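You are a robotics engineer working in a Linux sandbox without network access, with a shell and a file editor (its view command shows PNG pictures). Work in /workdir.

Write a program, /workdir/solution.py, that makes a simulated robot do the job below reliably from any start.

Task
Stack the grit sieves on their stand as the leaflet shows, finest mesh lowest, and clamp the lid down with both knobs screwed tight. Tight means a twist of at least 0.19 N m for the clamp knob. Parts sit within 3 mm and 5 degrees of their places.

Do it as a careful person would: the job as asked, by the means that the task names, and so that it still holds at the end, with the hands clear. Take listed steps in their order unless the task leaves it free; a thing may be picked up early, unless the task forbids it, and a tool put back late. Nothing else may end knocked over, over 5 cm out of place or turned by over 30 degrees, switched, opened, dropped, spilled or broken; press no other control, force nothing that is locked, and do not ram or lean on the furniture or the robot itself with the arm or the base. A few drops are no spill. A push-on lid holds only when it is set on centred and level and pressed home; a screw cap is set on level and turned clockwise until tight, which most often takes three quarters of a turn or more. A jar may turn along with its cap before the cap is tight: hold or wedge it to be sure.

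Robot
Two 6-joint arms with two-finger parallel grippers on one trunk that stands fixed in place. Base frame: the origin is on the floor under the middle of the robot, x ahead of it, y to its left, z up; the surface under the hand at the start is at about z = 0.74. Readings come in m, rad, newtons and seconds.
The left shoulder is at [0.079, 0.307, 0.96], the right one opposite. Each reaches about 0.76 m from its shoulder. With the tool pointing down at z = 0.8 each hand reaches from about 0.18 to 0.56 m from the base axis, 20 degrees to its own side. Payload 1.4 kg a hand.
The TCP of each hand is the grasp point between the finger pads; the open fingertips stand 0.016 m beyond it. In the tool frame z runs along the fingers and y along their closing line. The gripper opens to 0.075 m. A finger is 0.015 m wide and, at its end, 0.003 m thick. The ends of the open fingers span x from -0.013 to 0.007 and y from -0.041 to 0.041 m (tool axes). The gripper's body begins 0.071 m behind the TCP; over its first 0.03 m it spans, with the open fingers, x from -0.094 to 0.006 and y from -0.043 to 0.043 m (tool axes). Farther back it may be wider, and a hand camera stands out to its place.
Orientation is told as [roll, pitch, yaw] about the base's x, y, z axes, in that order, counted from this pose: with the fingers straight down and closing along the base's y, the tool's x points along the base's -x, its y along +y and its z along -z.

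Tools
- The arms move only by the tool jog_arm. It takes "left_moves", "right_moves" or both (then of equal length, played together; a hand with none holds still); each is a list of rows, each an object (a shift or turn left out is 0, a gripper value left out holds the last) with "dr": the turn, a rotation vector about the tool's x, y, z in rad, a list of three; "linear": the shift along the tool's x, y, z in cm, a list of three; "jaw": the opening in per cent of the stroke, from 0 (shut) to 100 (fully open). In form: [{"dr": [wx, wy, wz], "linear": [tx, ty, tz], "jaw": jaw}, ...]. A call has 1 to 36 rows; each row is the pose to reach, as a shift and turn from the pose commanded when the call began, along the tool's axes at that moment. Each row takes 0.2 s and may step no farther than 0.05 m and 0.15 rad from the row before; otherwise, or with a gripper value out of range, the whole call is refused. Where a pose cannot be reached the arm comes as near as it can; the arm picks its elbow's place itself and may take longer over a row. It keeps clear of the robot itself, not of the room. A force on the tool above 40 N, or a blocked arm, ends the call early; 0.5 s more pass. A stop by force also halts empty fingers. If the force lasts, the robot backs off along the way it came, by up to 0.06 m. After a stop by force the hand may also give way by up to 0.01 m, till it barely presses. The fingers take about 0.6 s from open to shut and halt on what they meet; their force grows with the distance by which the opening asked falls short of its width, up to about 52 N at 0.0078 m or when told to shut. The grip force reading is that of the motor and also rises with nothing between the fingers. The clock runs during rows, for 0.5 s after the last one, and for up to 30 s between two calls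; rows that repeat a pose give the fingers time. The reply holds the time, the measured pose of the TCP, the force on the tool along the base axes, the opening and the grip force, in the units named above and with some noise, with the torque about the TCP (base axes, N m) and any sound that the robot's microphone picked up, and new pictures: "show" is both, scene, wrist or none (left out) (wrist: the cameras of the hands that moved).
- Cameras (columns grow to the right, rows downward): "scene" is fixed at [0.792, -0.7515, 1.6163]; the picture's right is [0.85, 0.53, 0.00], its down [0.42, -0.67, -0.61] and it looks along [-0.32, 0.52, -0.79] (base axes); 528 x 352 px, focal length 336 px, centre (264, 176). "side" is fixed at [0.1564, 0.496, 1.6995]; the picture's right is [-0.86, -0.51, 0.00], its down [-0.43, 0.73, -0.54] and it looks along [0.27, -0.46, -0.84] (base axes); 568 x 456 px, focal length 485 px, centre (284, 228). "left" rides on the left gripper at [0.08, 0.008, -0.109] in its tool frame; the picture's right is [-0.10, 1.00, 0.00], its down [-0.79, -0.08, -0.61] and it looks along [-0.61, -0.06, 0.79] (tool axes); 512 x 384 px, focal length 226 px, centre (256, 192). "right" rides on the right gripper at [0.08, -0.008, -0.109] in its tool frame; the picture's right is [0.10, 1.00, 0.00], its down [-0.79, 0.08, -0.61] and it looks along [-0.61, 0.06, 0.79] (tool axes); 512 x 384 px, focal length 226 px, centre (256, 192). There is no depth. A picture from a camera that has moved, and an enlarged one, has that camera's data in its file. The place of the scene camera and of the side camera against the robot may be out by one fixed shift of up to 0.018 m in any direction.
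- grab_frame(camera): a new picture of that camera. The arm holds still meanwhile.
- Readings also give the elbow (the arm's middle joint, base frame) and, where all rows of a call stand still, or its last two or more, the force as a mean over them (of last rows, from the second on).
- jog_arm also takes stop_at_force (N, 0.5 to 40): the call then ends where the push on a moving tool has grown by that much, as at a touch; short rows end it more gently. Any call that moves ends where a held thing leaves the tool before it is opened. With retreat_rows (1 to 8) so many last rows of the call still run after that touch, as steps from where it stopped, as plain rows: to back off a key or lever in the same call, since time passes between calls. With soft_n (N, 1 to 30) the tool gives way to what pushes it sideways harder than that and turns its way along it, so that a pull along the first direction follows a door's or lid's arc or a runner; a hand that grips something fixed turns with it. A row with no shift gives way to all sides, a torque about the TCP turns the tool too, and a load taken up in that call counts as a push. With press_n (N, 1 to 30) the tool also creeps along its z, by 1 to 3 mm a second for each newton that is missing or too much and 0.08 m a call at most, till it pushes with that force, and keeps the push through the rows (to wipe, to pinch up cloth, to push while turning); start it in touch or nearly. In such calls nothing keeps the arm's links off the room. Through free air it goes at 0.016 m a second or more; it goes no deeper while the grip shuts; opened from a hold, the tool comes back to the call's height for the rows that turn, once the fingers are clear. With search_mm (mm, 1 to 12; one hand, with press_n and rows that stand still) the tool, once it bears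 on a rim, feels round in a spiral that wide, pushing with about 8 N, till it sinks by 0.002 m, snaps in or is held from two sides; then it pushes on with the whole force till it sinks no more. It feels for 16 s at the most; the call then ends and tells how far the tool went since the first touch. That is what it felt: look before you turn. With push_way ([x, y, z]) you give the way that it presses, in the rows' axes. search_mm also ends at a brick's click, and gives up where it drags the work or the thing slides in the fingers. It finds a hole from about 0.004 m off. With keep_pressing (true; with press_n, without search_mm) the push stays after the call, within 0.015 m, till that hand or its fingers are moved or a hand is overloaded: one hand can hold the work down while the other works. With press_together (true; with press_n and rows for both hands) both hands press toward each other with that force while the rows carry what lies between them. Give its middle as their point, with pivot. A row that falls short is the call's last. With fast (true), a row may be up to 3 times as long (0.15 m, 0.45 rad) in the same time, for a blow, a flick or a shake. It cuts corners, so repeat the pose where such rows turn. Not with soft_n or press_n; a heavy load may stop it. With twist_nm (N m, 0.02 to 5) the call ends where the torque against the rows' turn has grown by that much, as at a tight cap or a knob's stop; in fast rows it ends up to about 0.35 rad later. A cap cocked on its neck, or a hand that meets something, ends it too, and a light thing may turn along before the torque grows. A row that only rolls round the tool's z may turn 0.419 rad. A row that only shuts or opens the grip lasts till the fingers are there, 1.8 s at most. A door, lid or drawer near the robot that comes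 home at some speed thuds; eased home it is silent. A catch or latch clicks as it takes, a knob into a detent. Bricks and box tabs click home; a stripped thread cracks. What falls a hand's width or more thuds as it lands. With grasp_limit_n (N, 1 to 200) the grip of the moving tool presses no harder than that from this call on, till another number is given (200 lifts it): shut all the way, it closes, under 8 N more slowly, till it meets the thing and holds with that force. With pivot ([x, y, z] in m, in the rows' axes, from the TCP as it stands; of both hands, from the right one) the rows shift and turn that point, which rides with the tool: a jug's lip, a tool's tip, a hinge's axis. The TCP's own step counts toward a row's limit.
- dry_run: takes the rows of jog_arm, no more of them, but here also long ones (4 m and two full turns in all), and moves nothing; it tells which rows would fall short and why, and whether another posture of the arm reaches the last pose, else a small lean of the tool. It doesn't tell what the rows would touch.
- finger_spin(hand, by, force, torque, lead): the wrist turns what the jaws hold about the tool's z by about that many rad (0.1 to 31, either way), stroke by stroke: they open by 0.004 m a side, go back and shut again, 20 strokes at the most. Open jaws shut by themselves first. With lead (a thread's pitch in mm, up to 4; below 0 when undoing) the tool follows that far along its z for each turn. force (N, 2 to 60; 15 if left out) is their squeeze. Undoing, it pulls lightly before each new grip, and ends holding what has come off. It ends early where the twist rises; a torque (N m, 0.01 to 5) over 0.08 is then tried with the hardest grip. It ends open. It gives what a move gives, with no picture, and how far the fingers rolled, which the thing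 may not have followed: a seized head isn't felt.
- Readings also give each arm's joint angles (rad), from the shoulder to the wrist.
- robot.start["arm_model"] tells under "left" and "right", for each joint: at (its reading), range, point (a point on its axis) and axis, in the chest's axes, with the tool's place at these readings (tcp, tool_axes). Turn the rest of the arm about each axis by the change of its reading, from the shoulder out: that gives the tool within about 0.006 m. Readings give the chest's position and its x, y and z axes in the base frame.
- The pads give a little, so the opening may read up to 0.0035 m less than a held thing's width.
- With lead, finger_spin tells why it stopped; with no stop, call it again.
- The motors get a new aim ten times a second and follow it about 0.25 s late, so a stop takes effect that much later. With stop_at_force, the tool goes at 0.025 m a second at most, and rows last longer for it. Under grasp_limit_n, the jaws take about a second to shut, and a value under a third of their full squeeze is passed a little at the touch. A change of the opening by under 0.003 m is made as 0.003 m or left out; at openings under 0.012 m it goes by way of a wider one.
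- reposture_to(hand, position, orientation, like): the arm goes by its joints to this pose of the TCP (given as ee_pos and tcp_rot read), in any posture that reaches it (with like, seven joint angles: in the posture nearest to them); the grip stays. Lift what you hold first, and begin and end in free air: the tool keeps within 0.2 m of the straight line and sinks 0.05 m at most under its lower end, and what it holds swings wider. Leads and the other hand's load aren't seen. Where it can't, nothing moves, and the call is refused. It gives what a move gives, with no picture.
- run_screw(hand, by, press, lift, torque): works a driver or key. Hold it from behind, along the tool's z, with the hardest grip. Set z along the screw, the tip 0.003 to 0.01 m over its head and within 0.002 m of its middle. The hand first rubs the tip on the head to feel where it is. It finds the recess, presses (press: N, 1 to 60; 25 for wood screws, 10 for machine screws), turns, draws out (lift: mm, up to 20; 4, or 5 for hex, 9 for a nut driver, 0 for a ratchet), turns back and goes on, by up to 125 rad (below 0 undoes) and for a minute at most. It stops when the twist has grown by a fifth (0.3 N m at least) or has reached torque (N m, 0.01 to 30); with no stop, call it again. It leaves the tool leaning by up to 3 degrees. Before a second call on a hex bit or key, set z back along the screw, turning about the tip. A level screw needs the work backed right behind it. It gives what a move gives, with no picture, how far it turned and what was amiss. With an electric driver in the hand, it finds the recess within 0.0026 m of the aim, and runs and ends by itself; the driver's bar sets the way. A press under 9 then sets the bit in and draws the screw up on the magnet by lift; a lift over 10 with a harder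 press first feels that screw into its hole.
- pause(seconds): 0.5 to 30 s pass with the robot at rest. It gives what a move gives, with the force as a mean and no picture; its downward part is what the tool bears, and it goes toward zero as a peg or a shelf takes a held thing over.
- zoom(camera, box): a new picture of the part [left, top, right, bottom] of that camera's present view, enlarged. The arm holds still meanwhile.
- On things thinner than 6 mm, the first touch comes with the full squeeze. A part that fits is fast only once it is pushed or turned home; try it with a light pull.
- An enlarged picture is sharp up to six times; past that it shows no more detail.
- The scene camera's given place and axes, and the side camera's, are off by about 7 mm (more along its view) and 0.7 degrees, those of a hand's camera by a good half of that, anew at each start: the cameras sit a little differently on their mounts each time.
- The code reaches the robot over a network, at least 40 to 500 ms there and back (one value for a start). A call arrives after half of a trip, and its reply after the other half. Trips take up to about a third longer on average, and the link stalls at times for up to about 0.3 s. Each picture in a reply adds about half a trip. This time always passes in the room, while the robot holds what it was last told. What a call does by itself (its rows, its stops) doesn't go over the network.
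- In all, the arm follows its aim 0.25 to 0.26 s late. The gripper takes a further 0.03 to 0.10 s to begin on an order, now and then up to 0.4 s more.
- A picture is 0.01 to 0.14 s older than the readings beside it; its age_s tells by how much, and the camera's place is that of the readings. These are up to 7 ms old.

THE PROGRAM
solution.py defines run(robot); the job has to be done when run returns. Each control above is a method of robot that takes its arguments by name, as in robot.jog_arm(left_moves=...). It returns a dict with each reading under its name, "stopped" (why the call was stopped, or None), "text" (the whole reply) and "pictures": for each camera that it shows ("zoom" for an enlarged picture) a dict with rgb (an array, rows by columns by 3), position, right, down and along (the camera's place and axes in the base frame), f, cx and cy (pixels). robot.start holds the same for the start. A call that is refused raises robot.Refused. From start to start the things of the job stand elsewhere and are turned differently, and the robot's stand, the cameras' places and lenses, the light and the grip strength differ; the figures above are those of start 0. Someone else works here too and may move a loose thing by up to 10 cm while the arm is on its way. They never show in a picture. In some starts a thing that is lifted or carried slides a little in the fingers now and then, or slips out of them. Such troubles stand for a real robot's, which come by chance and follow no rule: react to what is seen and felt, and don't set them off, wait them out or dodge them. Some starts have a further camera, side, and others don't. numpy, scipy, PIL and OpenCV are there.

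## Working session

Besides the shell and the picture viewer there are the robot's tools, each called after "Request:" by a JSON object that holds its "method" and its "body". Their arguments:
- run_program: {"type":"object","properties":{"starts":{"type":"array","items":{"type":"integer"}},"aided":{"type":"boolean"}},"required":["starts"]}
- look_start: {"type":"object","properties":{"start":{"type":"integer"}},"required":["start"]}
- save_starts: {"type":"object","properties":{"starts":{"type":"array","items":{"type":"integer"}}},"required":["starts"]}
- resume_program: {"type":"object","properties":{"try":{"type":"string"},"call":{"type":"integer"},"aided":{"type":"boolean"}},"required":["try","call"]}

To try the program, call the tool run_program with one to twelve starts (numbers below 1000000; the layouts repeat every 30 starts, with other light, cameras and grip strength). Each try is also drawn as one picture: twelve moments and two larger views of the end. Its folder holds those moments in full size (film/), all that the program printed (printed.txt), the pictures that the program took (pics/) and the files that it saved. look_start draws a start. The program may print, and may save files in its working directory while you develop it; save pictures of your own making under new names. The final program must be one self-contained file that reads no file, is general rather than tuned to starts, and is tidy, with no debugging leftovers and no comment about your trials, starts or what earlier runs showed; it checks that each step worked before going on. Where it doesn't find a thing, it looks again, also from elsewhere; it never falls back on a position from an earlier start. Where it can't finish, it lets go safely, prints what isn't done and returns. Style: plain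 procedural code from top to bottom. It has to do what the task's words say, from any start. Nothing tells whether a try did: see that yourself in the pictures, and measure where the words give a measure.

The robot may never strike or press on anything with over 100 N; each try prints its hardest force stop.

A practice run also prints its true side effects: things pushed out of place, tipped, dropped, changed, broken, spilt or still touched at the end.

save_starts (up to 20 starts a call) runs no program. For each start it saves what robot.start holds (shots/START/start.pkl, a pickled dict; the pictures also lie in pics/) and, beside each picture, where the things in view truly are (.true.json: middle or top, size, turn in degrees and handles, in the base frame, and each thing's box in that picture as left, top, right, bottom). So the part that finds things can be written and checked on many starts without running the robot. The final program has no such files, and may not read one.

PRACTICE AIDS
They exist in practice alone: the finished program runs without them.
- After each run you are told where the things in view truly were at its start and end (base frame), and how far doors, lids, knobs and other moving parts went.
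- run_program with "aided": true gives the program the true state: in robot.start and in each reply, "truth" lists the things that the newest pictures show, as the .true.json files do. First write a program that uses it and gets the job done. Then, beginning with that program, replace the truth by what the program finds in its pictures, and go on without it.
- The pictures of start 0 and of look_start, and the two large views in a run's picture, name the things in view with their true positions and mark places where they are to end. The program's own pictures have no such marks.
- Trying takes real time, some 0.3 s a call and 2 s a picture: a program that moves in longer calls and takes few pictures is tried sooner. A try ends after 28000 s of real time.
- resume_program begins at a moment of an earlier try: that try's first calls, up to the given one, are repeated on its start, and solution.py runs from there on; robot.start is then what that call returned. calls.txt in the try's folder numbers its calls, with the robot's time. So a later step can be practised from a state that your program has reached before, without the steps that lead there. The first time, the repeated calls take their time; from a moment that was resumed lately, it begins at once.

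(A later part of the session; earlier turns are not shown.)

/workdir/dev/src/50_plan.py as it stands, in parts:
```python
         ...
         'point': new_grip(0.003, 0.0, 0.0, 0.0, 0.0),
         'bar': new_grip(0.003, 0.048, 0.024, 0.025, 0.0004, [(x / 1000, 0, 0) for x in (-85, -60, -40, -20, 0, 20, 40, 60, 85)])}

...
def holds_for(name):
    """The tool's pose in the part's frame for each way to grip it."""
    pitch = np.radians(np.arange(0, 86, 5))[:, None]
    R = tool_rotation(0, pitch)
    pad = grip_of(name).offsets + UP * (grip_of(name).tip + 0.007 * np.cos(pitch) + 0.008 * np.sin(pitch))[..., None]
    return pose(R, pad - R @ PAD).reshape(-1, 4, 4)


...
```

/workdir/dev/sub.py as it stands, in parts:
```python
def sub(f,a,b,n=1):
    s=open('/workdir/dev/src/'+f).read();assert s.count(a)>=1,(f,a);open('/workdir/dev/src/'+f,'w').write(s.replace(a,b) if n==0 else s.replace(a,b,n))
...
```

```bash
cd /workdir/dev; cat src/70_survey.py src/90_tighten.py src/95_run.py; cat b8.py; cat /tmp/before.txt | cut -c1-160
```

```text
# ---------------------------------------------------------------- surveying the table

ROUND_PARTS = ['pan', 'collar', 'lid', 'knob', 'knob'] + 4 * ['frame'] + [c + ' insert' for c in ('red', 'yellow', 'green', 'blue')]
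LOOKOUTS = ((35, 0.36, 1.04, 18, 0), (15, 0.36, 1.04, 22, -45), (0, 0.45, 1.04, 32, 0), (-20, 0.36, 1.04, 22, 45),
            (-40, 0.36, 1.04, 20, 0), (-25, 0.2, 1.03, 6, 0), (20, 0.2, 1.03, 6, 0))
MORE_LOOKOUTS = ((55, 0.3, 1.04, 12, 0), (25, 0.44, 1.04, 30, 10), (0, 0.3, 1.04, 12, 0), (-25, 0.44, 1.04, 30, -10),
                 (-55, 0.28, 1.04, 12, 0), (-10, 0.3, 1.04, 8, -70), (0, 0.3, 1.04, 8, 70))
HALVES = (0, 0, 272, 204), (240, 0, 512, 204)
LEANS = [expm([tilt * np.cos(a), tilt * np.sin(a), 0]) for tilt, count in ((0, 1), (0.25, 6), (0.5, 10), (0.75, 12))
         for a in np.arange(count) * 2 * np.pi / count]
YAWS = rot(2, np.radians(np.arange(0, 180, 6)))


def find_eye(job, arm):
    """Measure where the camera sits on the tool from the open fingers in its picture; returns whether that worked."""
    view = make_view(shoot(job, arm, (156, 125, 356, 275)).picture, arm.lens.T)
    fit = locate(view, OPEN_FINGERS, inv(arm.lens.T), 0.003, 0.008, 0.006)
    trace('eye', arm.hand, fit and fit.score, fit and 1000 * (inv(fit.T) - arm.lens.T)[:3, 3])  #dev
    if fit and fit.score > 0.55:
        arm.eye = inv(fit.T)
    return arm.eye is not arm.lens.T


def build_map(job, shots):
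    """Find the things in the survey's pictures and calibrate the arms by them; returns the names that are missing."""
    job.sightings = []
    for shot in shots:
        for name, fit in shot.found:
            add_sighting(job, shot, name, fit)
    gather(job, ROUND_PARTS, 0.06)
    calibrate(job, (60, 30, 15, 8, 4))
    job.things = gather(job, ROUND_PARTS, 0.015)
    calibrate(job)
    for name in ('stand', 'bar', 'leaflet'):
        T = find_flat(map(view_of, shots), name)
        if T is not None:
            thing = new_spot(name, T)
            for shot in shots:
                fit = locate(view_of(shot), SHAPES[name], inv(camera_of(shot)) @ T, 0.004, 0.004, 0.025)
                if fit and fit.share > 0.35 and fit.score > 0.3:
                    add_sighting(job, shot, name, fit, thing)
            job.things += [thing] if job.sightings and job.sightings[-1].spot is thing else []
    calibrate(job)
    missing = ROUND_PARTS + ['stand', 'bar', 'leaflet']
    for thing in job.things:
        if sum(s.score for s in job.sightings if s.spot is thing) > 0.5:
            missing.remove(thing.name)
    return missing


def survey(job):
    """Look over the table with both hands, again from other places if something is missing; returns what still is."""
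    for arm in job.arms:
        go(job, arm, perch(arm, -np.degrees(arm.q[0]), 0.22, 1.03, 12), STROKE)
    shots = []
    for lookouts in (LOOKOUTS, MORE_LOOKOUTS):
        for arm in job.arms:
            for lookout in lookouts:
                if travel(job, arm, perch(arm, *lookout)) and (arm.eye is not arm.lens.T or find_eye(job, arm)):
                    for box in HALVES:
                        shots.append(shoot(job, arm, box))
                        shots[-1].found = find_round(view_of(shots[-1]), sorted(set(ROUND_PARTS)))
        missing = build_map(job, shots)
        if not missing:
            break
    names = [thing.name for thing in job.things]
    missing = [name for name in missing if name != 'leaflet' and names.count(name) < max(ROUND_PARTS.count(name), 1)]
    if not missing:
        job.stand = job.things[names.index('stand')]
        job.area = cv2.convexHull(np.float32([thing.T[:2, 3] for thing in job.things if thing.name != 'leaflet']))
        job.sides = [block(0.6, y, TABLE + 0.14, 0, (0.4, 0.5)) for y in (job.area[..., 1].min() - 0.64, job.area[..., 1].max() + 0.64)]
    return missing


def scan(job, view):
    """Bring the map up to date with the loose parts that a wide view shows on the table."""
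    camera = camera_of(view)
    unseen = [t for t in job.things if not t.seated and (t.lost or on_table(t.T))]
    names = sorted({thing.name for thing in unseen})
    found = find_round(view, [name for name in names if name != 'bar'])
    T = find_flat([view], 'bar') if 'bar' in names else None
    fit = T is not None and locate(view, SHAPES['bar'], inv(camera) @ T, 0.004, 0.004, 0.04)
    if fit and fit.score > 0.5 and fit.share > 0.6:
        found.append(('bar', fit))
    found = [(name, fit) for name, fit in found if np.linalg.norm(fit.T[:3, 3]) < view.f / 600]

    def distance(thing, T):
        return np.linalg.norm((T - thing.T)[:2, 3])

    def is_still_at(thing, T, doubt):
        return not thing.lost and distance(thing, T) < doubt and (thing.name != 'bar' or abs(np.sin(yaw_of(inv(thing.T) @ T))) < 0.05)

    def may_be_at(thing, T, doubt):
        footprint = carry(upright(*T[:2, 3], TABLE + 0.004, yaw_of(T)), 0.8 * hull_points(thing.name))
        return ((thing.lost or distance(thing, T) < 0.12) and abs(T[2, 3] - TABLE) < 0.6 * doubt and tilt_of(T) < 0.1
                and all(other is thing or other.lost or distance(other, T) > min(2 * doubt, 0.04) for other in job.things)
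                and gap(footprint, 0, blocks_around(job, thing)) > 0)

    for test in (is_still_at, may_be_at):
        for name, fit in found:
            T = camera @ fit.T
            owners = [t for t in unseen if t.name == name and test(t, T, 0.003 + 0.04 * np.linalg.norm(fit.T[:3, 3]))]
            if owners:
                thing = min(owners, key=lambda t: (not t.lost, distance(t, T)))
                unseen = [t for t in unseen if t is not thing]
                if test is may_be_at:
                    trace('MOVED', name, thing.T[:2, 3], T[:3, 3], 'score', fit.score)  #dev
                    move_spot(job, thing, upright(*T[:2, 3], TABLE, yaw_of(T)))
                add_sighting(job, view, name, Record(**{**vars(fit), 'T': inv(camera) @ facing(thing, T, thing.T[:3, 0])}), thing)
    calibrate(job)


def find_fallen(job, view, thing, places):
    """The fits of a part that may lie on other things or lean on them: near one of the places, or where its like shows."""
    camera, shape, known = camera_of(view), shape_of(thing.name), covers_for(job, view, thing)
    twins = [t.T[:3, 3] for t in job.things if t.name == thing.name and not t.lost]

    def is_new(point):
        return point[2] > TABLE - 0.008 and all(np.hypot(*(point - twin)[:2]) > 0.035 or point[2] > twin[2] + 0.022 for twin in twins)

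    places = places + [(camera @ fit.T)[:3, 3] for _, fit in find_round(view, [thing.name] if shape.round else [])]
    places = [near for near in places if is_new(near) and in_sight(view, carry(inv(camera), near[None]), [])[0]
              and np.linalg.norm(near - camera[:3, 3]) < view.f / 700]
    view = Record(**{**vars(view), 'field': view.field.copy()})
    for other, T in known:
        for u, v in pixels(view, seen_edges(view, other, T, known)[0]):
            cv2.circle(view.field, (round(u), round(v)), 4, 0, -1)
    fits = [locate(view, shape, inv(camera) @ pose(R, near), 0.03, 0.02, 0.15)
            for near in places for R in (LEANS if shape.round else YAWS)]
    return [Record(score=fit.score - 0.15 * (thing.name == 'knob'), T=camera @ fit.T) for fit in fits
            if fit and fit.share > 0.6 and looks_like(view, thing.name, fit) and is_new((camera @ fit.T)[:3, 3])]


def search(job, thing, arm, goal):
    """Look for a lost part: from where the arm is, then from the lookouts nearest to where it was last, or to its goal."""
    last = np.r_[thing.T[:2, 3], TABLE + 0.02]
    places, fallen = [last, goal[:3, 3]] if np.linalg.norm(goal[:2, 3] - last[:2]) < 0.06 else [last], []

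    def remoteness(entry):
        camera = perch(*entry) @ entry[0].eye
        return np.linalg.norm(carry(inv(camera), last) - [0, -0.1, 0.33])

    lookouts = sorted([(other, *lookout) for other in job.arms for lookout in LOOKOUTS + MORE_LOOKOUTS], key=remoteness)
    for count, entry in enumerate([None] + lookouts):
        if entry and not travel(job, entry[0], perch(*entry), STROKE):
            continue
        for view in [view_of(shoot(job, entry[0], box)) for box in HALVES] if entry else [look(job, arm)]:
            scan(job, view)
            if thing.lost:
                fallen += find_fallen(job, view, thing, places if count < 8 else [])
        best = max(fallen, key=lambda fit: fit.score, default=None)
        if thing.lost and best and best.score > max(0.55 - 0.04 * count, 0.38):
            trace('FALLEN', thing.name, best.score, best.T[:3, 3], np.degrees(tilt_of(best.T)))  #dev
            move_spot(job, thing, best.T)
        if not thing.lost:
            return True
    return False


# ---------------------------------------------------------------- tightening the knobs

KNOB_SEAT, THREAD, LEAD = 0.233, 0.0075, 0.00125
# The twist aimed at lies well over the 0.19 N m that count as tight, and under what turns the stand on the table.
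TIGHT = 0.32


def best_swing(job, knob):
    """The arm, its hold on the knob, and the two headings between which it turns the knob with the most ease."""
    T, holds, swings = upright(*knob.T[:2, 3], TABLE + KNOB_SEAT), holds_for('knob'), []
    for arm in job.arms:
        for hold, ease in zip(holds, rate(job, arm, knob, T, holds)[0]):
            for count in range(4, 13):
                worst = np.min([np.roll(ease, -k) for k in range(count + 1)], 0)
                swings.append(Record(arm=arm, hold=hold, low=HEADINGS[worst.argmax()], high=HEADINGS[worst.argmax()] + HEADINGS[count],
                                     merit=min(worst.max(), 0.35) + 0.04 * count - 0.7 * np.arccos(-hold[2, 2])))
    return max(swings, key=lambda swing: swing.merit)


def tool_on(swing, place, heading):
    return upright(*place, heading) @ swing.hold


def heading_in(swing):
    middle = (swing.low + swing.high) / 2
    return middle + yaw_of(upright(0, 0, 0, -middle) @ tool_pose(swing.arm) @ inv(swing.hold))


def swing_to(job, swing, place, end, step, **options):
    """Take the hand round the knob's axis to the heading `end`; returns why it was stopped, if it was."""
    start = heading_in(swing)
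    headings = np.r_[np.linspace(start, end, int(abs(end - start) / step) + 2)[1:], end, end]
    return follow(job, swing.arm, tool_on(swing, place, headings), **options)


def twist_of(swing):
    """The torque against a clockwise turn, about the knob's axis."""
    return (swing.arm.torque + np.cross(tool_pose(swing.arm)[:3, :3] @ -PAD, swing.arm.force))[2]


def wind(job, swing, place):
    """Turn the knob clockwise stroke by stroke, in small steps once it bears; returns whether the twist says it is tight."""
    arm, grip = swing.arm, GRIPS['knob']
    bears, idle = False, [0.0]
    turns = 0.0  #dev
    for _ in range(int(9 * 2 * np.pi / (swing.high - swing.low))):
        set_jaw(job, arm, 0)
        if abs(arm.width - grip.width) > 0.004:
            return False
        start, twists = heading_in(swing), [0.0]
        if not bears:
            stopped = swing_to(job, swing, place, swing.low, 0.1 if place[2] > TABLE + KNOB_SEAT + 0.002 else 0.06, twist_nm=0.25)
            idle.append(twist_of(swing))
            twists.append(TIGHT if stopped else idle[-1] - np.median(idle))
        for _ in range(int((start - swing.low) / 0.035) * bears):
            tool = tool_pose(arm)
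            jog(job, arm, [motor_angles(arm, nudged(tool, np.r_[0, 0, 0, -0.035 * UP], carry(tool, PAD)))] * 3)
            twists.append(twist_of(swing) - max(np.median(idle), 0))
            trace('twist', twists[-1], 'F', arm.force, 'at', np.degrees(heading_in(swing) - start))  #dev
            if np.mean(twists[-2:]) > TIGHT and min(twists[-2:]) > 0.85 * TIGHT:
                trace('TIGHT', 'turns', turns, 'idle', np.median(idle), twists[-2:], arm.force)  #dev
                print(f'A knob bears a twist of {twists[-1]:.2f} N m.')
                return True
        bears, turn = twists[-1] > 0.15, (start - heading_in(swing)) / (2 * np.pi)
        turns += turn  #dev
        trace('stroke', turns, 'twist', twists[-1], 'F', arm.force, 'off', 1000 * ((tool_pose(arm) @ inv(swing.hold))[:3, 3] - place))  #dev
        place = np.r_[place[:2], max(place[2] - LEAD * turn, TABLE + KNOB_SEAT)]
        jog(job, arm, [arm.q] * 3, grip.opening)
        if swing_to(job, swing, place, swing.high, 0.14):
            return False
    return False


def tighten(job, knob):
    """Screw a knob that rests on its stud down onto the bar; returns whether it is felt to be tight and seen to be down."""
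    opening = GRIPS['knob'].opening
    for _ in range(3):
        checkpoint(job)  #dev
        swing = best_swing(job, knob)
        arm, middle = swing.arm, (swing.low + swing.high) / 2
        trace('plan', 'tighten', arm.hand, 'stops 0 merit', swing.merit, 'pitch', np.degrees(np.arccos(-swing.hold[2, 2])), 'range', np.degrees(swing.high - swing.low))  #dev
        if swing.merit == -np.inf or not travel(job, arm, tool_on(swing, knob.T[:3, 3] + UP * 0.026, middle), opening):
            return False
        for height in (0.018, 0):
            fit = sight(job, look(job, arm, outline_of(knob, knob.T)), knob, knob.T, 0.003, 0.003, 0.02)
            if not fit:
                return False
            move_spot(job, knob, upright(*fit.world[:3, 3]))
            straight(job, arm, tool_on(swing, knob.T[:3, 3] + UP * height, middle), stop_at_force=12)
        tight = not swing_to(job, swing, knob.T[:3, 3], swing.high, 0.14) and wind(job, swing, knob.T[:3, 3])
        set_jaw(job, arm, opening)
        back_off(job, arm, 0.026)
        seat = upright(*knob.T[:2, 3], TABLE + KNOB_SEAT)
        fit = sight(job, look(job, arm, outline_of(knob, seat)), knob, seat, 0.003, 0.003, 0.02)
        if fit:
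            move_spot(job, knob, upright(*fit.world[:3, 3]))
            if tight and knob.T[2, 3] < seat[2, 3] + 0.003:
                return True
    return False


# ---------------------------------------------------------------- the job

# Each step: the part, its place along the stand, and the height of its foot above the table.
STEPS = [('pan', 0, BASE)] + [step for level, colour in enumerate(('red', 'yellow', 'green', 'blue')) for step in (
    ('frame', 0, 0.042 + 0.028 * level), (colour + ' insert', 0, 0.05 + 0.028 * level))] + [
    ('collar', 0, 0.154), ('lid', 0, 0.19), ('bar', 0, SHOULDER)] + [('knob', x, KNOB_SEAT + THREAD) for x in (-POST, POST)]


def assemble(job):
    """Do the steps in order; returns what could not be done, or None."""
    missing = not job.things and survey(job)
    if missing:
        return 'could not find: ' + ', '.join(missing)
    for name, x, z in STEPS[len(job.stack):STOP]:
        thing = min((t for t in job.things if t.name == name and not t.seated),
                    key=lambda t: np.linalg.norm((t.T - job.stand.T)[:2, 3]))
        rings = [t for t in job.stack if 'insert' not in t.name]
        if not bring(job, thing, job.stand if name in ('pan', 'bar', 'knob') else rings[-1], x, z):
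            return 'could not seat the ' + name
        job.stack.append(thing)
    loose = [knob for knob in job.stack if knob.name == 'knob' and not tighten(job, knob)]
    return f'{len(loose)} of the knobs could not be tightened' if loose else None


def run(robot):
    job = Record(robot=robot, arms=[new_arm(robot.start, 'left', -1.0), new_arm(robot.start, 'right', 1.0)],
                 things=[], stack=[], sightings=[], sides=[])
    job = restored(job)  #dev
    try:
        trouble = assemble(job)
    except (robot.Refused, ArithmeticError, ValueError) as error:
        trace(traceback.format_exc())  #dev
        trouble = f'stopped by an error ({error})'
    checkpoint(job)  #dev
    for arm in job.arms:
        let_go(job, arm)
        park(job, arm)
    to_do = ['seat the ' + name for name, _, _ in STEPS[len(job.stack):]] + ['tighten the knobs']
    print(f'Not done, {trouble}. Left to do: {", ".join(to_do)}.' if trouble else 'The sieves are stacked and clamped.')
from lib import *
import lib
"""the bar's plan for every layout, from checkpoints; follows rests to the goal"""
out=[]
def trace(*a,**k):
    if a[0]=='plan': out.append('%s st%d e%.2f,%.2f p%.0f %+.0f'%(a[2][0],a[4],a[6],a[7],a[9],1000*a[11][0]+8)+(' lid' if a[4] and a[13][2]>.8 else ''))
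lib.trace=trace
by={}
for f in sorted(glob.glob('/workdir/runs/0[23]*/trace.txt')):
    c=[int(l.split()[0]) for l in open(f) if ' plan bar' in l];run=f.split('/')[-2]
    if c and run[:3] in('020','021','029','033') and os.path.exists(f[:-9]+'job%04d.pkl'%c[0]): by[int(run[9:])%30]=f[:-9]+'job%04d.pkl'%c[0]
for n in sorted(by):
    if sys.argv[1:] and str(n) not in sys.argv[1:]: continue
    job=pickle.load(open(by[n],'rb'));bar=[t for t in job.things if t.name=='bar'][0];out.clear()
    goal=upright(*job.stand.T[:2,3],TABLE+SHOULDER,yaw_of(job.stand.T))
    for k in range(4):
        m=next_move(job,bar,goal,[])
        if m is None: out.append('NONE');break
        out[-1]+=' sk%.0f'%((np.degrees(yaw_of(inv(bar.T)@m.tool@inv(m.hold)))+90)%180-90)
        if m.place is goal:
            e,tools=rate(job,m.arm,bar,goal,m.hold[None]);m.arm.q=motor_angles(m.arm,shifted(tools[0,e.argmax()],UP*.04));m.arm.hold=m.hold;m.arm.width=.023
            sh=step_aside(job,m.arm);out.append('aside '+str(None if sh is None else round(1000*np.linalg.norm(sh))));break
        bar.T=m.place
    print(n,' | '.join(out),flush=True)
0 r st0 e0.69,0.57 p40 +20 sk-6 | aside 45
1 r st0 e0.83,0.86 p20 +2 sk0 | aside 70
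2 r st1 e0.37,0.67 p40 -60 lid sk-24 | l st0 e0.59,0.55 p70 -41 sk0 | aside 0
3 r st0 e0.66,0.65 p40 -60 sk0 | aside 41
4 r st0 e0.81,0.84 p20 -18 sk0 | aside 61
5 l st0 e0.86,0.88 p20 +2 sk0 | aside 70
6 l st0 e0.60,0.68 p45 -0 sk0 | aside 41
7 l st0 e0.55,0.67 p40 -0 sk-30 | aside 45
8 r st0 e0.60,0.54 p40 -85 sk0 | aside 54
9 r st1 e0.70,0.66 p40 -60 lid sk0 | l st0 e0.74,0.72 p55 -1 sk0 | aside 51
10 l st0 e0.71,0.76 p35 -40 sk0 | aside 41
11 l st0 e0.19,0.17 p45 -0 sk12 | aside 32
12 r st0 e0.67,0.54 p40 -60 sk0 | aside 41
13 l st0 e0.42,0.31 p45 +20 sk12 | aside 42
14 r st0 e0.70,0.71 p30 +41 sk0 | aside 78
15 l st1 e0.63,0.70 p40 -60 lid sk0 | l st0 e0.56,0.46 p80 -61 sk0 | aside 0
16 l st0 e-0.17,-0.04 p50 -1 sk12 | aside 32
17 r st0 e0.38,0.35 p45 -85 sk0 | aside 42
18 l st1 e0.75,0.75 p40 -40 lid sk0 | r st0 e0.57,0.53 p70 -41 sk0 | aside 0
20 r st0 e0.76,0.90 p20 -18 sk6 | aside 51
21 l st0 e0.83,0.86 p15 +3 sk6 | aside 55
22 r st0 e0.82,0.84 p25 -19 sk0 | aside 51
23 r st0 e0.81,0.79 p35 +0 sk0 | aside 54
24 l st1 e0.76,0.86 p25 +1 lid sk6 | r st0 e0.68,0.67 p55 -41 sk0 | aside 20
25 l st0 e0.32,0.29 p30 +86 sk-30 | aside None
26 r st0 e0.78,0.89 p15 -17 sk6 | aside 55
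27 r st0 e0.74,0.73 p40 -40 sk0 | aside 41
28 r st1 e0.83,0.84 p30 -19 lid sk0 | l st0 e0.66,0.64 p60 -41 sk0 | aside 0
29 l st0 e0.50,0.30 p45 +20 sk6 | aside 36
```

```bash
cd /workdir/dev; cat sub.py; cat lib.py | head -40; python - <<'E'
from sub import *
sub('50_plan.py',"for x in (-85, -60, -40, -20, 0, 20, 40, 60, 85)]","for x in (-85, -60, -40, -20, 0, 20, 40)]")
sub('50_plan.py','''    """The tool's pose in the part's frame for each way to grip it."""
    pitch = np.radians(np.arange(0, 86, 5))[:, None]
''','''    """The tool's pose in the part's frame for each way to grip it, save those that show the bar end-on to the camera."""
    pitch = np.radians([a for a in range(0, 86, 5) if name != 'bar' or not 50 < a < 65])[:, None]
''')
E
export OMP_NUM_THREADS=1; time python b8.py 25 28 24 9 2 15 18 19 8 17
```

```text
def sub(f,a,b,n=1):
    s=open('/workdir/dev/src/'+f).read();assert s.count(a)>=1,(f,a);open('/workdir/dev/src/'+f,'w').write(s.replace(a,b) if n==0 else s.replace(a,b,n))
def cut(f,a,b,new):
    s=open('/workdir/dev/src/'+f).read();i=s.index(a);j=s.index(b,i+1) if b else len(s);open('/workdir/dev/src/'+f,'w').write(s[:i]+new+s[j:])
import sys,pickle,glob,os,time
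sys.path.insert(0,'/workdir/dev')
for _f in sorted(glob.glob('/workdir/dev/src/*.py')):
    exec(compile(open(_f).read(),_f,'exec'))
from logs import load
from truth import layout
np.set_printoptions(precision=4,suppress=True,linewidth=170)
NAME={'sieve stand':'stand','catch pan':'pan','sieve frame':'frame','filling collar':'collar','sieve lid':'lid','clamp bar':'bar','clamp knob':'knob'}
for c in ('red','yellow','green','blue'): NAME[c+' mesh insert']=c+' insert'
def truth_parts(tr):
    return [(NAME[t['name']],upright(*t['centre'][:2],t['foot_top_z'][0],np.radians(t['yaw']))) for t in tr if t['name'] in NAME]
def overlay(view,items,k=1,mask=True):
    im=cv2.resize(view.rgb[:,:,::-1].astype(np.uint8),None,fx=k,fy=k,interpolation=cv2.INTER_CUBIC)
    if mask:
        cs,_=cv2.findContours(cv2.resize((view.free<.5).astype(np.uint8),None,fx=k,fy=k),cv2.RETR_LIST,cv2.CHAIN_APPROX_NONE)
        cv2.drawContours(im,cs,-1,(255,0,255),1)
    for shape,T,col,*cov in items:
        uv=pixels(view,seen_edges(view,shape,T,cov[0] if cov else ())[0])
        for a in (uv+.5)*k-.5: cv2.circle(im,tuple(np.round(a*16).astype(int)),10,col,-1,cv2.LINE_AA,4)
    return im
def grid_save(ims,nc,path='/tmp/m.png'):
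    ims=list(ims)
    while len(ims)%nc: ims.append(ims[0]*0)
    cv2.imwrite(path,np.vstack([np.hstack(ims[i:i+nc]) for i in range(0,len(ims),nc)]))
def sights(run):
    """yields (record, view, covers) of a run's traced sights"""
    L=load(run);at,S=pickle.load(open(f'/workdir/runs/{run}/sights.pkl','rb'))
    for s in S:
        s=Record(**s)
        def view(s=s):
            v=make_view(L[s.call-at][2]['pictures']['zoom'],s.eye);hide_gripper(v,s.width+.002*bool(s.held));return v
        s.view=view;s.cov=[(SHAPES[k],T) for k,T in s.covers]
        yield s
def raw(run):
    """log (no pixels) and sights of a run; truth(call) gives the newest truth list"""
    L=pickle.load(open(f'/workdir/runs/{run}/log.pkl','rb'));at,S=pickle.load(open(f'/workdir/runs/{run}/sights.pkl','rb'))
    def truth(call,name,near):
        for c in range(call-at,-1,-1):
            ts=[t for t in L[c][2].get('truth') or [] if NAME.get(t['name'])==name]
            if ts:
2 r st1 e0.37,0.67 p40 -60 lid sk-24 | l st0 e0.59,0.55 p70 -41 sk0 | aside 0
8 r st0 e0.60,0.54 p40 -85 sk0 | aside 54
9 r st1 e0.70,0.66 p40 -60 lid sk0 | r st0 e0.66,0.59 p65 -41 sk0 | aside 0
15 l st1 e0.63,0.70 p40 -60 lid sk0 | l st0 e0.56,0.46 p80 -61 sk0 | aside 0
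17 r st0 e0.38,0.35 p45 -85 sk0 | aside 42
18 l st1 e0.75,0.75 p40 -40 lid sk0 | r st0 e0.57,0.53 p70 -41 sk0 | aside 0
24 l st0 e0.49,0.25 p45 +20 sk0 | aside 42
25 l st1 e0.74,0.83 p30 -19 lid sk6 | r st0 e0.64,0.61 p65 -41 sk0 | aside 0
28 r st1 e0.83,0.84 p30 -19 lid sk0 | l st0 e0.64,0.58 p65 -41 sk0 | aside 0
real	0m19.299s
user	0m19.196s
sys	0m0.072s
```

```bash
cd /workdir/dev; export OMP_NUM_THREADS=1; cp src/50_plan.py /tmp/50.py; python - <<'E'
from sub import *
sub('50_plan.py',"or not 50 < a < 65]","or a <= 50]")
E
python b8.py 25 28 24 9 2 15 18; cp /tmp/50.py src/50_plan.py; cat b6.py; python b6.py 033 2>&1 | cut -c1-150 | head -60
```

```text
2 NONE
9 r st1 e0.70,0.66 p40 -60 lid sk0 | l st0 e0.76,0.55 p50 -1 sk0 | aside 41
15 NONE
18 NONE
24 l st0 e0.49,0.25 p45 +20 sk0 | aside 42
25 l st1 e0.74,0.82 p30 -19 lid sk6 | r st0 e0.64,0.58 p50 -61 sk0 | aside 36
28 r st1 e0.83,0.84 p30 -19 lid sk0 | l st0 e0.41,0.14 p50 -86 sk0 | aside 24
from lib import *
import re
"""bar line-ups: error of the believed bar-to-stand pose (ahead, aside, up, yaw), last look before each lowering"""
rows=[]
for d in sorted(sum([glob.glob(f'/workdir/runs/{r}*') for r in sys.argv[1:]],[])):
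    if not os.path.exists(d+'/sights.pkl'): continue
    run=d.split('/')[-1];L,S,truth=raw(run);on=False;last=None
    for l in open(d+'/trace.txt'):
        w=l.split()
        if w[1:2]==['plan']: on=w[2]=='bar';tag=on and f'{w[3][0]} p{w[10]} {w[12][1:]}'
        if on and w[1]=='miss': last=int(w[0])
        if on and w[1]=='down' and last:
            bs=[s for s in S if s.call==last and s.name=='bar' and s.fit];b=bs[-1] if bs[-1].fit.score>bs[0].fit.score+.06 else bs[0]
            s=[s for s in S if s.call<=last and s.name=='stand'][-1]
            (pb,tb),(ps,ts)=truth(last,'bar',b.T[:3,3]),truth(last,'stand',s.T[:3,3])
            x=s.fit.world[:3,0]*np.sign(s.fit.world[:3,0]@b.camera[:3,2]);R=np.array([x,np.cross(UP,x),UP])
            bel=b.fit.world[:3,3]-carry(s.fit.world,UP*SHOULDER);tru=np.array(tb['centre'])-UP*.006-ps-UP*SHOULDER
            wrap=lambda a:(a+90)%180-90
            yb=wrap(np.degrees(yaw_of(b.fit.world)-yaw_of(s.fit.world)));yt=wrap(tb['yaw']-ts['yaw'])
            z=float(re.search(r'\[.* (\S+)\]',l)[1])
            print(run,tag,last,'no',s.no,b.no,'true',np.round(1000*R@tru,1)[:2],yt,'err',np.round(1000*R@(bel-tru),1),'%.1f'%(yb-yt),'moved',np.round(1000*R@(b.camera-s.camera)[:3,3]).astype(int),'ok' if z<3 else 'FAIL');last=None
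033_start140 r p20.0 -0.026 437 no 180 183 true [0. 0.] -1.0 err [-0.3 -0.4  1. ] 0.8 moved [  0 -50 -35] ok
033_start141 l p15.0 -0.005 410 no 176 181 true [ 1. -1.] 0.0 err [-0.6  0.8  0.2] -0.2 moved [ 12  51 -29] ok
033_start142 r p25.0 -0.027 381 no 195 198 true [0. 0.] 0.0 err [ 0.1  0.3 -0.8] 0.2 moved [  2 -49 -30] ok
033_start143 r p35.0 -0.008 364 no 173 182 true [-0.2  1. ] 0.0 err [ 0.  -0.5  0.8] -0.1 moved [ 19 -49 -10] ok
033_start144 l p45.0 0.012 379 no 193 200 true [0. 0.] 0.0 err [-0.4 -0.4  0.6] 0.2 moved [ 35  32 -10] ok
033_start146 r p15.0 -0.025 352 no 173 176 true [-0.9  1.1] 0.0 err [ 0.8 -0.9 -0.7] 0.0 moved [-10 -59 -32] ok
033_start147 r p40.0 -0.048 348 no 170 175 true [0.3 2.2] 0.0 err [ 0.2 -1.8  1. ] -0.0 moved [ -9 -42 -13] ok
033_start148 l p60.0 -0.049 532 no 194 201 true [0.2 4. ] 3.0 err [ 2.6 -3.4  2.1] -3.0 moved [-2 -1 -8] FAIL
033_start148 l p60.0 -0.049 548 no 205 208 true [-5.8  4.2] 3.0 err [ 3.2 -4.5  2.5] -2.8 moved [-5  2 -9] FAIL
033_start148 l p60.0 -0.049 564 no 212 215 true [-2.7  6.1] 3.0 err [ 2.5 -4.5  2.1] -2.8 moved [ -1   5 -11] FAIL
033_start148 l p60.0 -0.049 582 no 219 222 true [-2.8  4.1] 2.0 err [ 2.9 -4.9  2. ] -1.9 moved [  2   4 -14] FAIL
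033_start148 l p60.0 -0.049 606 no 226 231 true [2.2 4.9] 1.0 err [ 3.3 -4.5  2.5] -1.2 moved [  5   9 -11] FAIL
033_start148 l p60.0 -0.049 624 no 235 238 true [-7.8  5.2] 0.0 err [ 2.8 -4.9  3. ] 0.0 moved [ -6   8 -10] FAIL
033_start148 l p55.0 -0.094 675 no 251 263 true [7.2 1.8] 2.0 err [-7.6 -2.1  2. ] -2.1 moved [  6   0 -20] FAIL
033_start148 l p55.0 -0.094 696 no 266 273 true [2.2 2.9] 2.0 err [-0.1 -2.9  1. ] -3.0 moved [ -9   7 -32] FAIL
033_start148 l p55.0 -0.094 711 no 277 280 true [-2.9  2.1] 3.0 err [ 0.8 -2.2  1.5] -2.7 moved [ -2   4 -29] FAIL
033_start148 l p55.0 -0.094 726 no 284 287 true [0.2 3. ] 4.0 err [ 0.  -1.9  1.4] -4.3 moved [  1   4 -30] FAIL
033_start148 l p55.0 -0.094 745 no 291 296 true [0.1 2. ] 5.0 err [ 0.3 -3.8  1.1] -5.4 moved [ -4  -2 -27] FAIL
033_start148 l p55.0 -0.094 759 no 300 303 true [5.2 3.8] 5.0 err [-0.  -3.4  0.7] -4.7 moved [  6   4 -29] FAIL
033_start148 l p55.0 -0.094 778 no 307 312 true [-5.8  5.2] 5.0 err [ 0.9 -5.7  1. ] -5.1 moved [ -4   1 -29] FAIL
033_start148 l p60.0 -0.009 835 no 326 329 true [ 0. -2.] 0.0 err [ 0.1  2.1 -3. ] 0.1 moved [ 12   4 -16] ok
033_start149 l p45.0 0.012 360 no 175 180 true [0. 0.] 0.0 err [ 0.2  0.2 -0.6] -0.3 moved [26 34 -1] ok
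033_start150 r p40.0 0.012 470 no 190 193 true [-2.1  1.1] 0.0 err [ 1.9 -0.9 -0.4] -0.0 moved [ 24 -36 -11] ok
033_start152 l p70.0 -0.049 374 no 180 185 true [-3.  0.] 0.0 err [ 3.  -0.1  0.2] 0.1 moved [ -1  -1 -16] FAIL
033_start152 l p70.0 -0.049 395 no 189 196 true [-1.  0.] 0.0 err [ 3.3 -0.6  0.4] -0.0 moved [  5   0 -12] ok
033_start152 l p70.0 -0.049 423 no 202 213 true [-1.  0.] 0.0 err [ 3.8 -0.1  1.3] -0.3 moved [ 6 -4 -9] FAIL
033_start152 l p70.0 -0.049 444 no 217 224 true [-4.  1.] 0.0 err [4.  0.6 0.8] 0.2 moved [ -3  -1 -11] ok
```

```bash
cd /workdir/dev; export OMP_NUM_THREADS=1; python b6.py 020 021 022 023 024 025 026 027 029 2>&1 | grep -E " p(5|6|7|8)" | cut -c1-150 | head -40; cat b7.py; ls /workdir/runs | tr '\n' ' ' | tail -c 900
```

```text
020_start15 l p80.0 -0.069 361 no 190 195 true [0.1 0. ] 0.0 err [ 0.1 -0.6 -0. ] -0.4 moved [  3  -2 -22] ok
020_start16 r p60.0 -0.049 376 no 187 190 true [-0.8 -0. ] 0.0 err [ 0.6 -0.1  0. ] -0.4 moved [  4  -1 -10] ok
020_start18 r p70.0 -0.049 432 no 256 261 true [-1.9 -0.2] 0.0 err [1.9 0.4 1.2] -0.3 moved [  5   0 -14] ok
020_start2 l p70.0 -0.049 348 no 172 181 true [-2.  1.] 0.0 err [ 2.1 -0.6  1. ] 0.1 moved [  0   1 -11] ok
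020_start9 l p55.0 -0.009 341 no 178 183 true [-2.   0.1] 0.0 err [ 2.2 -0.5  0.7] -0.3 moved [  3  50 -14] ok
021_start45 l p80.0 -0.069 389 no 195 198 true [-4.   0.2] 0.0 err [ 4.2 -0.5  1.5] -0.1 moved [ -2  -4 -19] FAIL
021_start45 l p80.0 -0.069 401 no 202 205 true [-5.1  0.2] 0.0 err [ 4.  -0.2  1.1] 0.2 moved [ 0 -1 -7] FAIL
021_start45 l p80.0 -0.069 415 no 209 212 true [-3.   1.1] 0.0 err [ 4.6 -1.   2.3] -0.1 moved [  2  -2 -13] FAIL
021_start45 l p80.0 -0.069 429 no 216 219 true [-3.9  2.2] 0.0 err [ 3.8 -1.   0.2] -0.3 moved [  0   1 -11] FAIL
021_start45 l p80.0 -0.069 445 no 223 228 true [-4.  -0.8] 0.0 err [ 4.2 -0.5  1. ] -0.2 moved [ 0 -2 -9] FAIL
021_start45 l p80.0 -0.069 461 no 232 237 true [-7.   0.3] 0.0 err [ 4.1 -0.7  1.7] -0.1 moved [ -2  -1 -14] FAIL
021_start48 r p70.0 -0.049 395 no 196 201 true [-3.  -0.2] 0.0 err [ 2.4 -0.1  1.2] -0.4 moved [  3   0 -12] ok
from lib import *
import re
"""replay the held bar's fits with the present shapes; errors at the last look before each lowering"""
ims=[]
for run in sys.argv[1:]:
    d='/workdir/runs/'+run;L,_,truth=raw(run);S=list(sights(run));on=False;last=None;G=None;new={}
    for s in S:
        if s.held!='bar': G=None
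        elif s.name=='bar' and s.call not in new:
            if G is None: G=inv(s.camera)@s.T
            v=s.view();x,y,z=inv(s.eye)[:3,:3].T;lever=carry(G,SHAPES['bar'].middle)-carry(inv(s.eye),PAD)
            slides=np.array([np.r_[0.004*x,0,0,0],np.r_[0.004*z,0,0,0],0.1*np.r_[np.cross(y,lever),y]])
            f=locate(v,SHAPES['bar'],G,.002,.002,.03,s.cov);g=locate(v,SHAPES['bar'],G,.001,.001,.02,s.cov,slides=slides)
            if g and (not f or g.score>f.score+.06): f=g
            if f.score>.25: G=f.T
            new[s.call]=(s,v,f,G)
    for l in open(d+'/trace.txt'):
        w=l.split()
        if w[1:2]==['plan']: on=w[2]=='bar';tag=on and f'{w[3][0]} p{w[10]} {w[12][1:]}'
        if on and w[1]=='miss': last=int(w[0])
        if on and w[1]=='down' and last:
            b,v,f,G=new[last];W=b.camera@G
            s=[s for s in S if s.call<=last and s.name=='stand'][-1]
            SW=s.camera@locate(s.view(),SHAPES['stand'],inv(s.camera)@s.T,*s.sds,s.cov).T
            (pb,tb),(ps,ts)=truth(last,'bar',b.T[:3,3]),truth(last,'stand',s.T[:3,3])
            x=SW[:3,0]*np.sign(SW[:3,0]@b.camera[:3,2]);R=np.array([x,np.cross(UP,x),UP])
            bel=W[:3,3]-carry(SW,UP*SHOULDER);tru=np.array(tb['centre'])-UP*.006-ps-UP*SHOULDER
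            wrap=lambda a:(a+90)%180-90
            print(run[9:],tag,last,'sc %.2f was %.2f'%(f.score,b.fit.score),'err',np.round(1000*R@(bel-tru),1),'%.1f'%(wrap(np.degrees(yaw_of(W)-yaw_of(SW)))-wrap(tb['yaw']-ts['yaw'])));last=None
            ims.append(overlay(v,[(SHAPES['bar'],G,(0,255,0),b.cov),(SHAPES['stand'],inv(b.camera)@SW,(0,0,255))],mask=False))
grid_save([ims[i] for i in np.unique(np.linspace(0,len(ims)-1,9).astype(int))],3)
3 021_start34 021_start36 021_start40 021_start42 021_start43 021_start44 021_start45 021_start47 021_start48 021_start49 022_start61 022_start63 022_start66 022_start70 022_start73 022_start79 023_start101 023_start105 023_start106 023_start108 023_start109 023_start90 023_start91 023_start92 023_start95 023_start97 023_start98 023_start99 024_start120 024_start121 024_start131 025_start120 026_start122 026_start123 026_start124 026_start125 026_start126 026_start127 026_start128 026_start129 026_start135 026_start136 026_start138 026_start139 027_start126 028_start20 028_start21 028_start22 028_start23 028_start24 028_start25 028_start26 028_start27 028_start28 028_start29 029_start24 029_start28 030_start28 031_start28 032_start24 033_start140 033_start141 033_start142 033_start143 033_start144 033_start145 033_start146 033_start147 033_start148 033_start149 033_start150 033_start152 
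```

```bash
cd /workdir/dev; export OMP_NUM_THREADS=1; python b7.py 033_start152 033_start150 033_start147; grep -A70 "plan bar" /workdir/runs/033_start152/trace.txt | grep -v " jog " | sed -n '/pitch 70/,$p' | cut -c1-170 | head -40
```

```text
152 l p70.0 -0.049 374 sc 0.55 was 0.48 err [-1.6 -0.1  0.6] 0.4
152 l p70.0 -0.049 395 sc 0.51 was 0.47 err [-1.2 -0.5  0.9] 0.2
152 l p70.0 -0.049 423 sc 0.53 was 0.48 err [-0.9 -0.3  0.4] -0.2
152 l p70.0 -0.049 444 sc 0.55 was 0.55 err [3.9 0.6 0.8] 0.2
150 r p40.0 0.012 470 sc 0.43 was 0.45 err [ 1.8 -0.8 -0.4] -0.0
147 r p40.0 -0.048 348 sc 0.67 was 0.67 err [ 0.  -1.8  1.1] -0.1
352 plan bar left stops 0 ease 0.588 0.549 pitch 70.0 off [-0.049 0] to [0.496 -0.197 0.961]
355   see bar sc 0.76 sh 1.00 d [2.2 -1.4 0.7] tilt 0.1 sd [0.2 0.1 0] v0355_176.jpg
357   see bar sc 0.75 sh 0.58 d [1.4 0.1 -0.1] tilt 0.1 sd [0.1 0.1 0] v0357_177.jpg
360 width 23.4
362   see bar sc 0.73 sh 0.76 d [-2.5 0.1 0.4] tilt 1.0 sd [0.2 0.1 0] v0362_178.jpg
362   see bar sc 0.73 sh 0.76 d [-2.6 0.1 0.4] tilt 0.9 sd [0.2 0.1 0] v0362_179.jpg
363 aside [-0 -0 -0]
366   see stand sc 0.51 sh 0.17 d [-0.1 -1.2 1.8] tilt 0.5 sd [0.5 0.3 0.1] v0366_180.jpg
368   see bar sc 0.41 sh 0.60 d [-0.1 -2.1 0.5] tilt 0.5 sd [0.1 0.4 0.1] v0368_181.jpg
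368   see bar sc 0.42 sh 0.60 d [-0 -2.3 0.6] tilt 0.4 sd [0.1 0.4 0.1] v0368_182.jpg
368 miss [2.0 -0.8 10.0] tilt 0.51 yaw 1.5
372   see bar sc 0.49 sh 0.51 d [0.4 -0.2 -1.3] tilt 0.8 sd [0.1 0.3 0.1] v0372_183.jpg
372   see bar sc 0.50 sh 0.51 d [0.4 -0.2 -1.4] tilt 0.8 sd [0 0.3 0.1] v0372_184.jpg
372 miss [0.4 -0.7 -2.0] tilt 0.807 yaw -0.257
374   see bar sc 0.48 sh 0.53 d [-0 0.1 -0.1] tilt 0.3 sd [0 0.3 0.1] v0374_185.jpg
374   see bar sc 0.48 sh 0.53 d [-0 0.1 -0.1] tilt 0.3 sd [0 0.3 0.1] v0374_186.jpg
374 miss [-0.1 0 -2.9] tilt 0.321 yaw 0.147
375 rock [0.1 -1.7 6.0]
377   see bar sc 0.51 sh 0.46 d [0 -0.4 0.1] tilt 1.5 sd [0 0.2 0.1] v0377_187.jpg
377   see bar sc 0.62 sh 0.47 d [0.3 -0.8 1.6] tilt 1.9 sd [0 0.2 0.1] v0377_188.jpg
377 down [2.3 -1.2 7.2] tilt 1.9
379 aside [-0 -0 0]
382   see stand sc 0.45 sh 0.17 d [-2.7 -1.1 1.6] tilt 0.2 sd [0.5 0.3 0.1] v0382_189.jpg
384   see bar sc 0.46 sh 0.53 d [0 0.7 -0.2] tilt 0.7 sd [0.1 0.4 0.1] v0384_190.jpg
384   see bar sc 0.46 sh 0.53 d [0 0.8 -0.2] tilt 0.7 sd [0.1 0.4 0.1] v0384_191.jpg
384 miss [0.5 4.0 7.8] tilt 0.716 yaw 0.87
387   see bar sc 0.54 sh 0.51 d [0 -0.2 0.1] tilt 0.1 sd [0.1 0.3 0.1] v0387_192.jpg
387   see bar sc 0.55 sh 0.50 d [0 -0.2 0.1] tilt 0.1 sd [0.1 0.3 0.1] v0387_193.jpg
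387 miss [0.3 -0.6 2.2] tilt 0.0946 yaw 0.069
391   see bar sc 0.52 sh 0.49 d [-0.4 0.3 -1.7] tilt 1.1 sd [0 0.3 0.1] v0391_194.jpg
391   see bar sc 0.51 sh 0.49 d [-0.4 0.3 -1.7] tilt 1.1 sd [0 0.3 0.1] v0391_195.jpg
391 miss [-0.5 1.0 -5.0] tilt 1.1 yaw -0.181
395   see bar sc 0.47 sh 0.52 d [0 0.2 -0.1] tilt 0.2 sd [0.1 0.3 0.1] v0395_196.jpg
395   see bar sc 0.47 sh 0.52 d [0 0.2 -0.1] tilt 0.1 sd [0.1 0.3 0.1] v0395_197.jpg
395 miss [-0.6 0.2 -0.7] tilt 0.174 yaw -0.0497
397   see bar sc 0.59 sh 0.42 d [-0 -0.4 0.1] tilt 0.1 sd [0 0.2 0.1] v0397_198.jpg
397   see bar sc 0.59 sh 0.43 d [0 -0.3 0.2] tilt 0.1 sd [0 0.2 0.1] v0397_199.jpg
397 down [-0 -0.3 0.9] tilt 0.108
399   see bar sc 0.69 sh 0.13 d [-0.5 -1.2 3.3] tilt 1.9 sd [2.1 0.2 0.5] v0399_200.jpg
```

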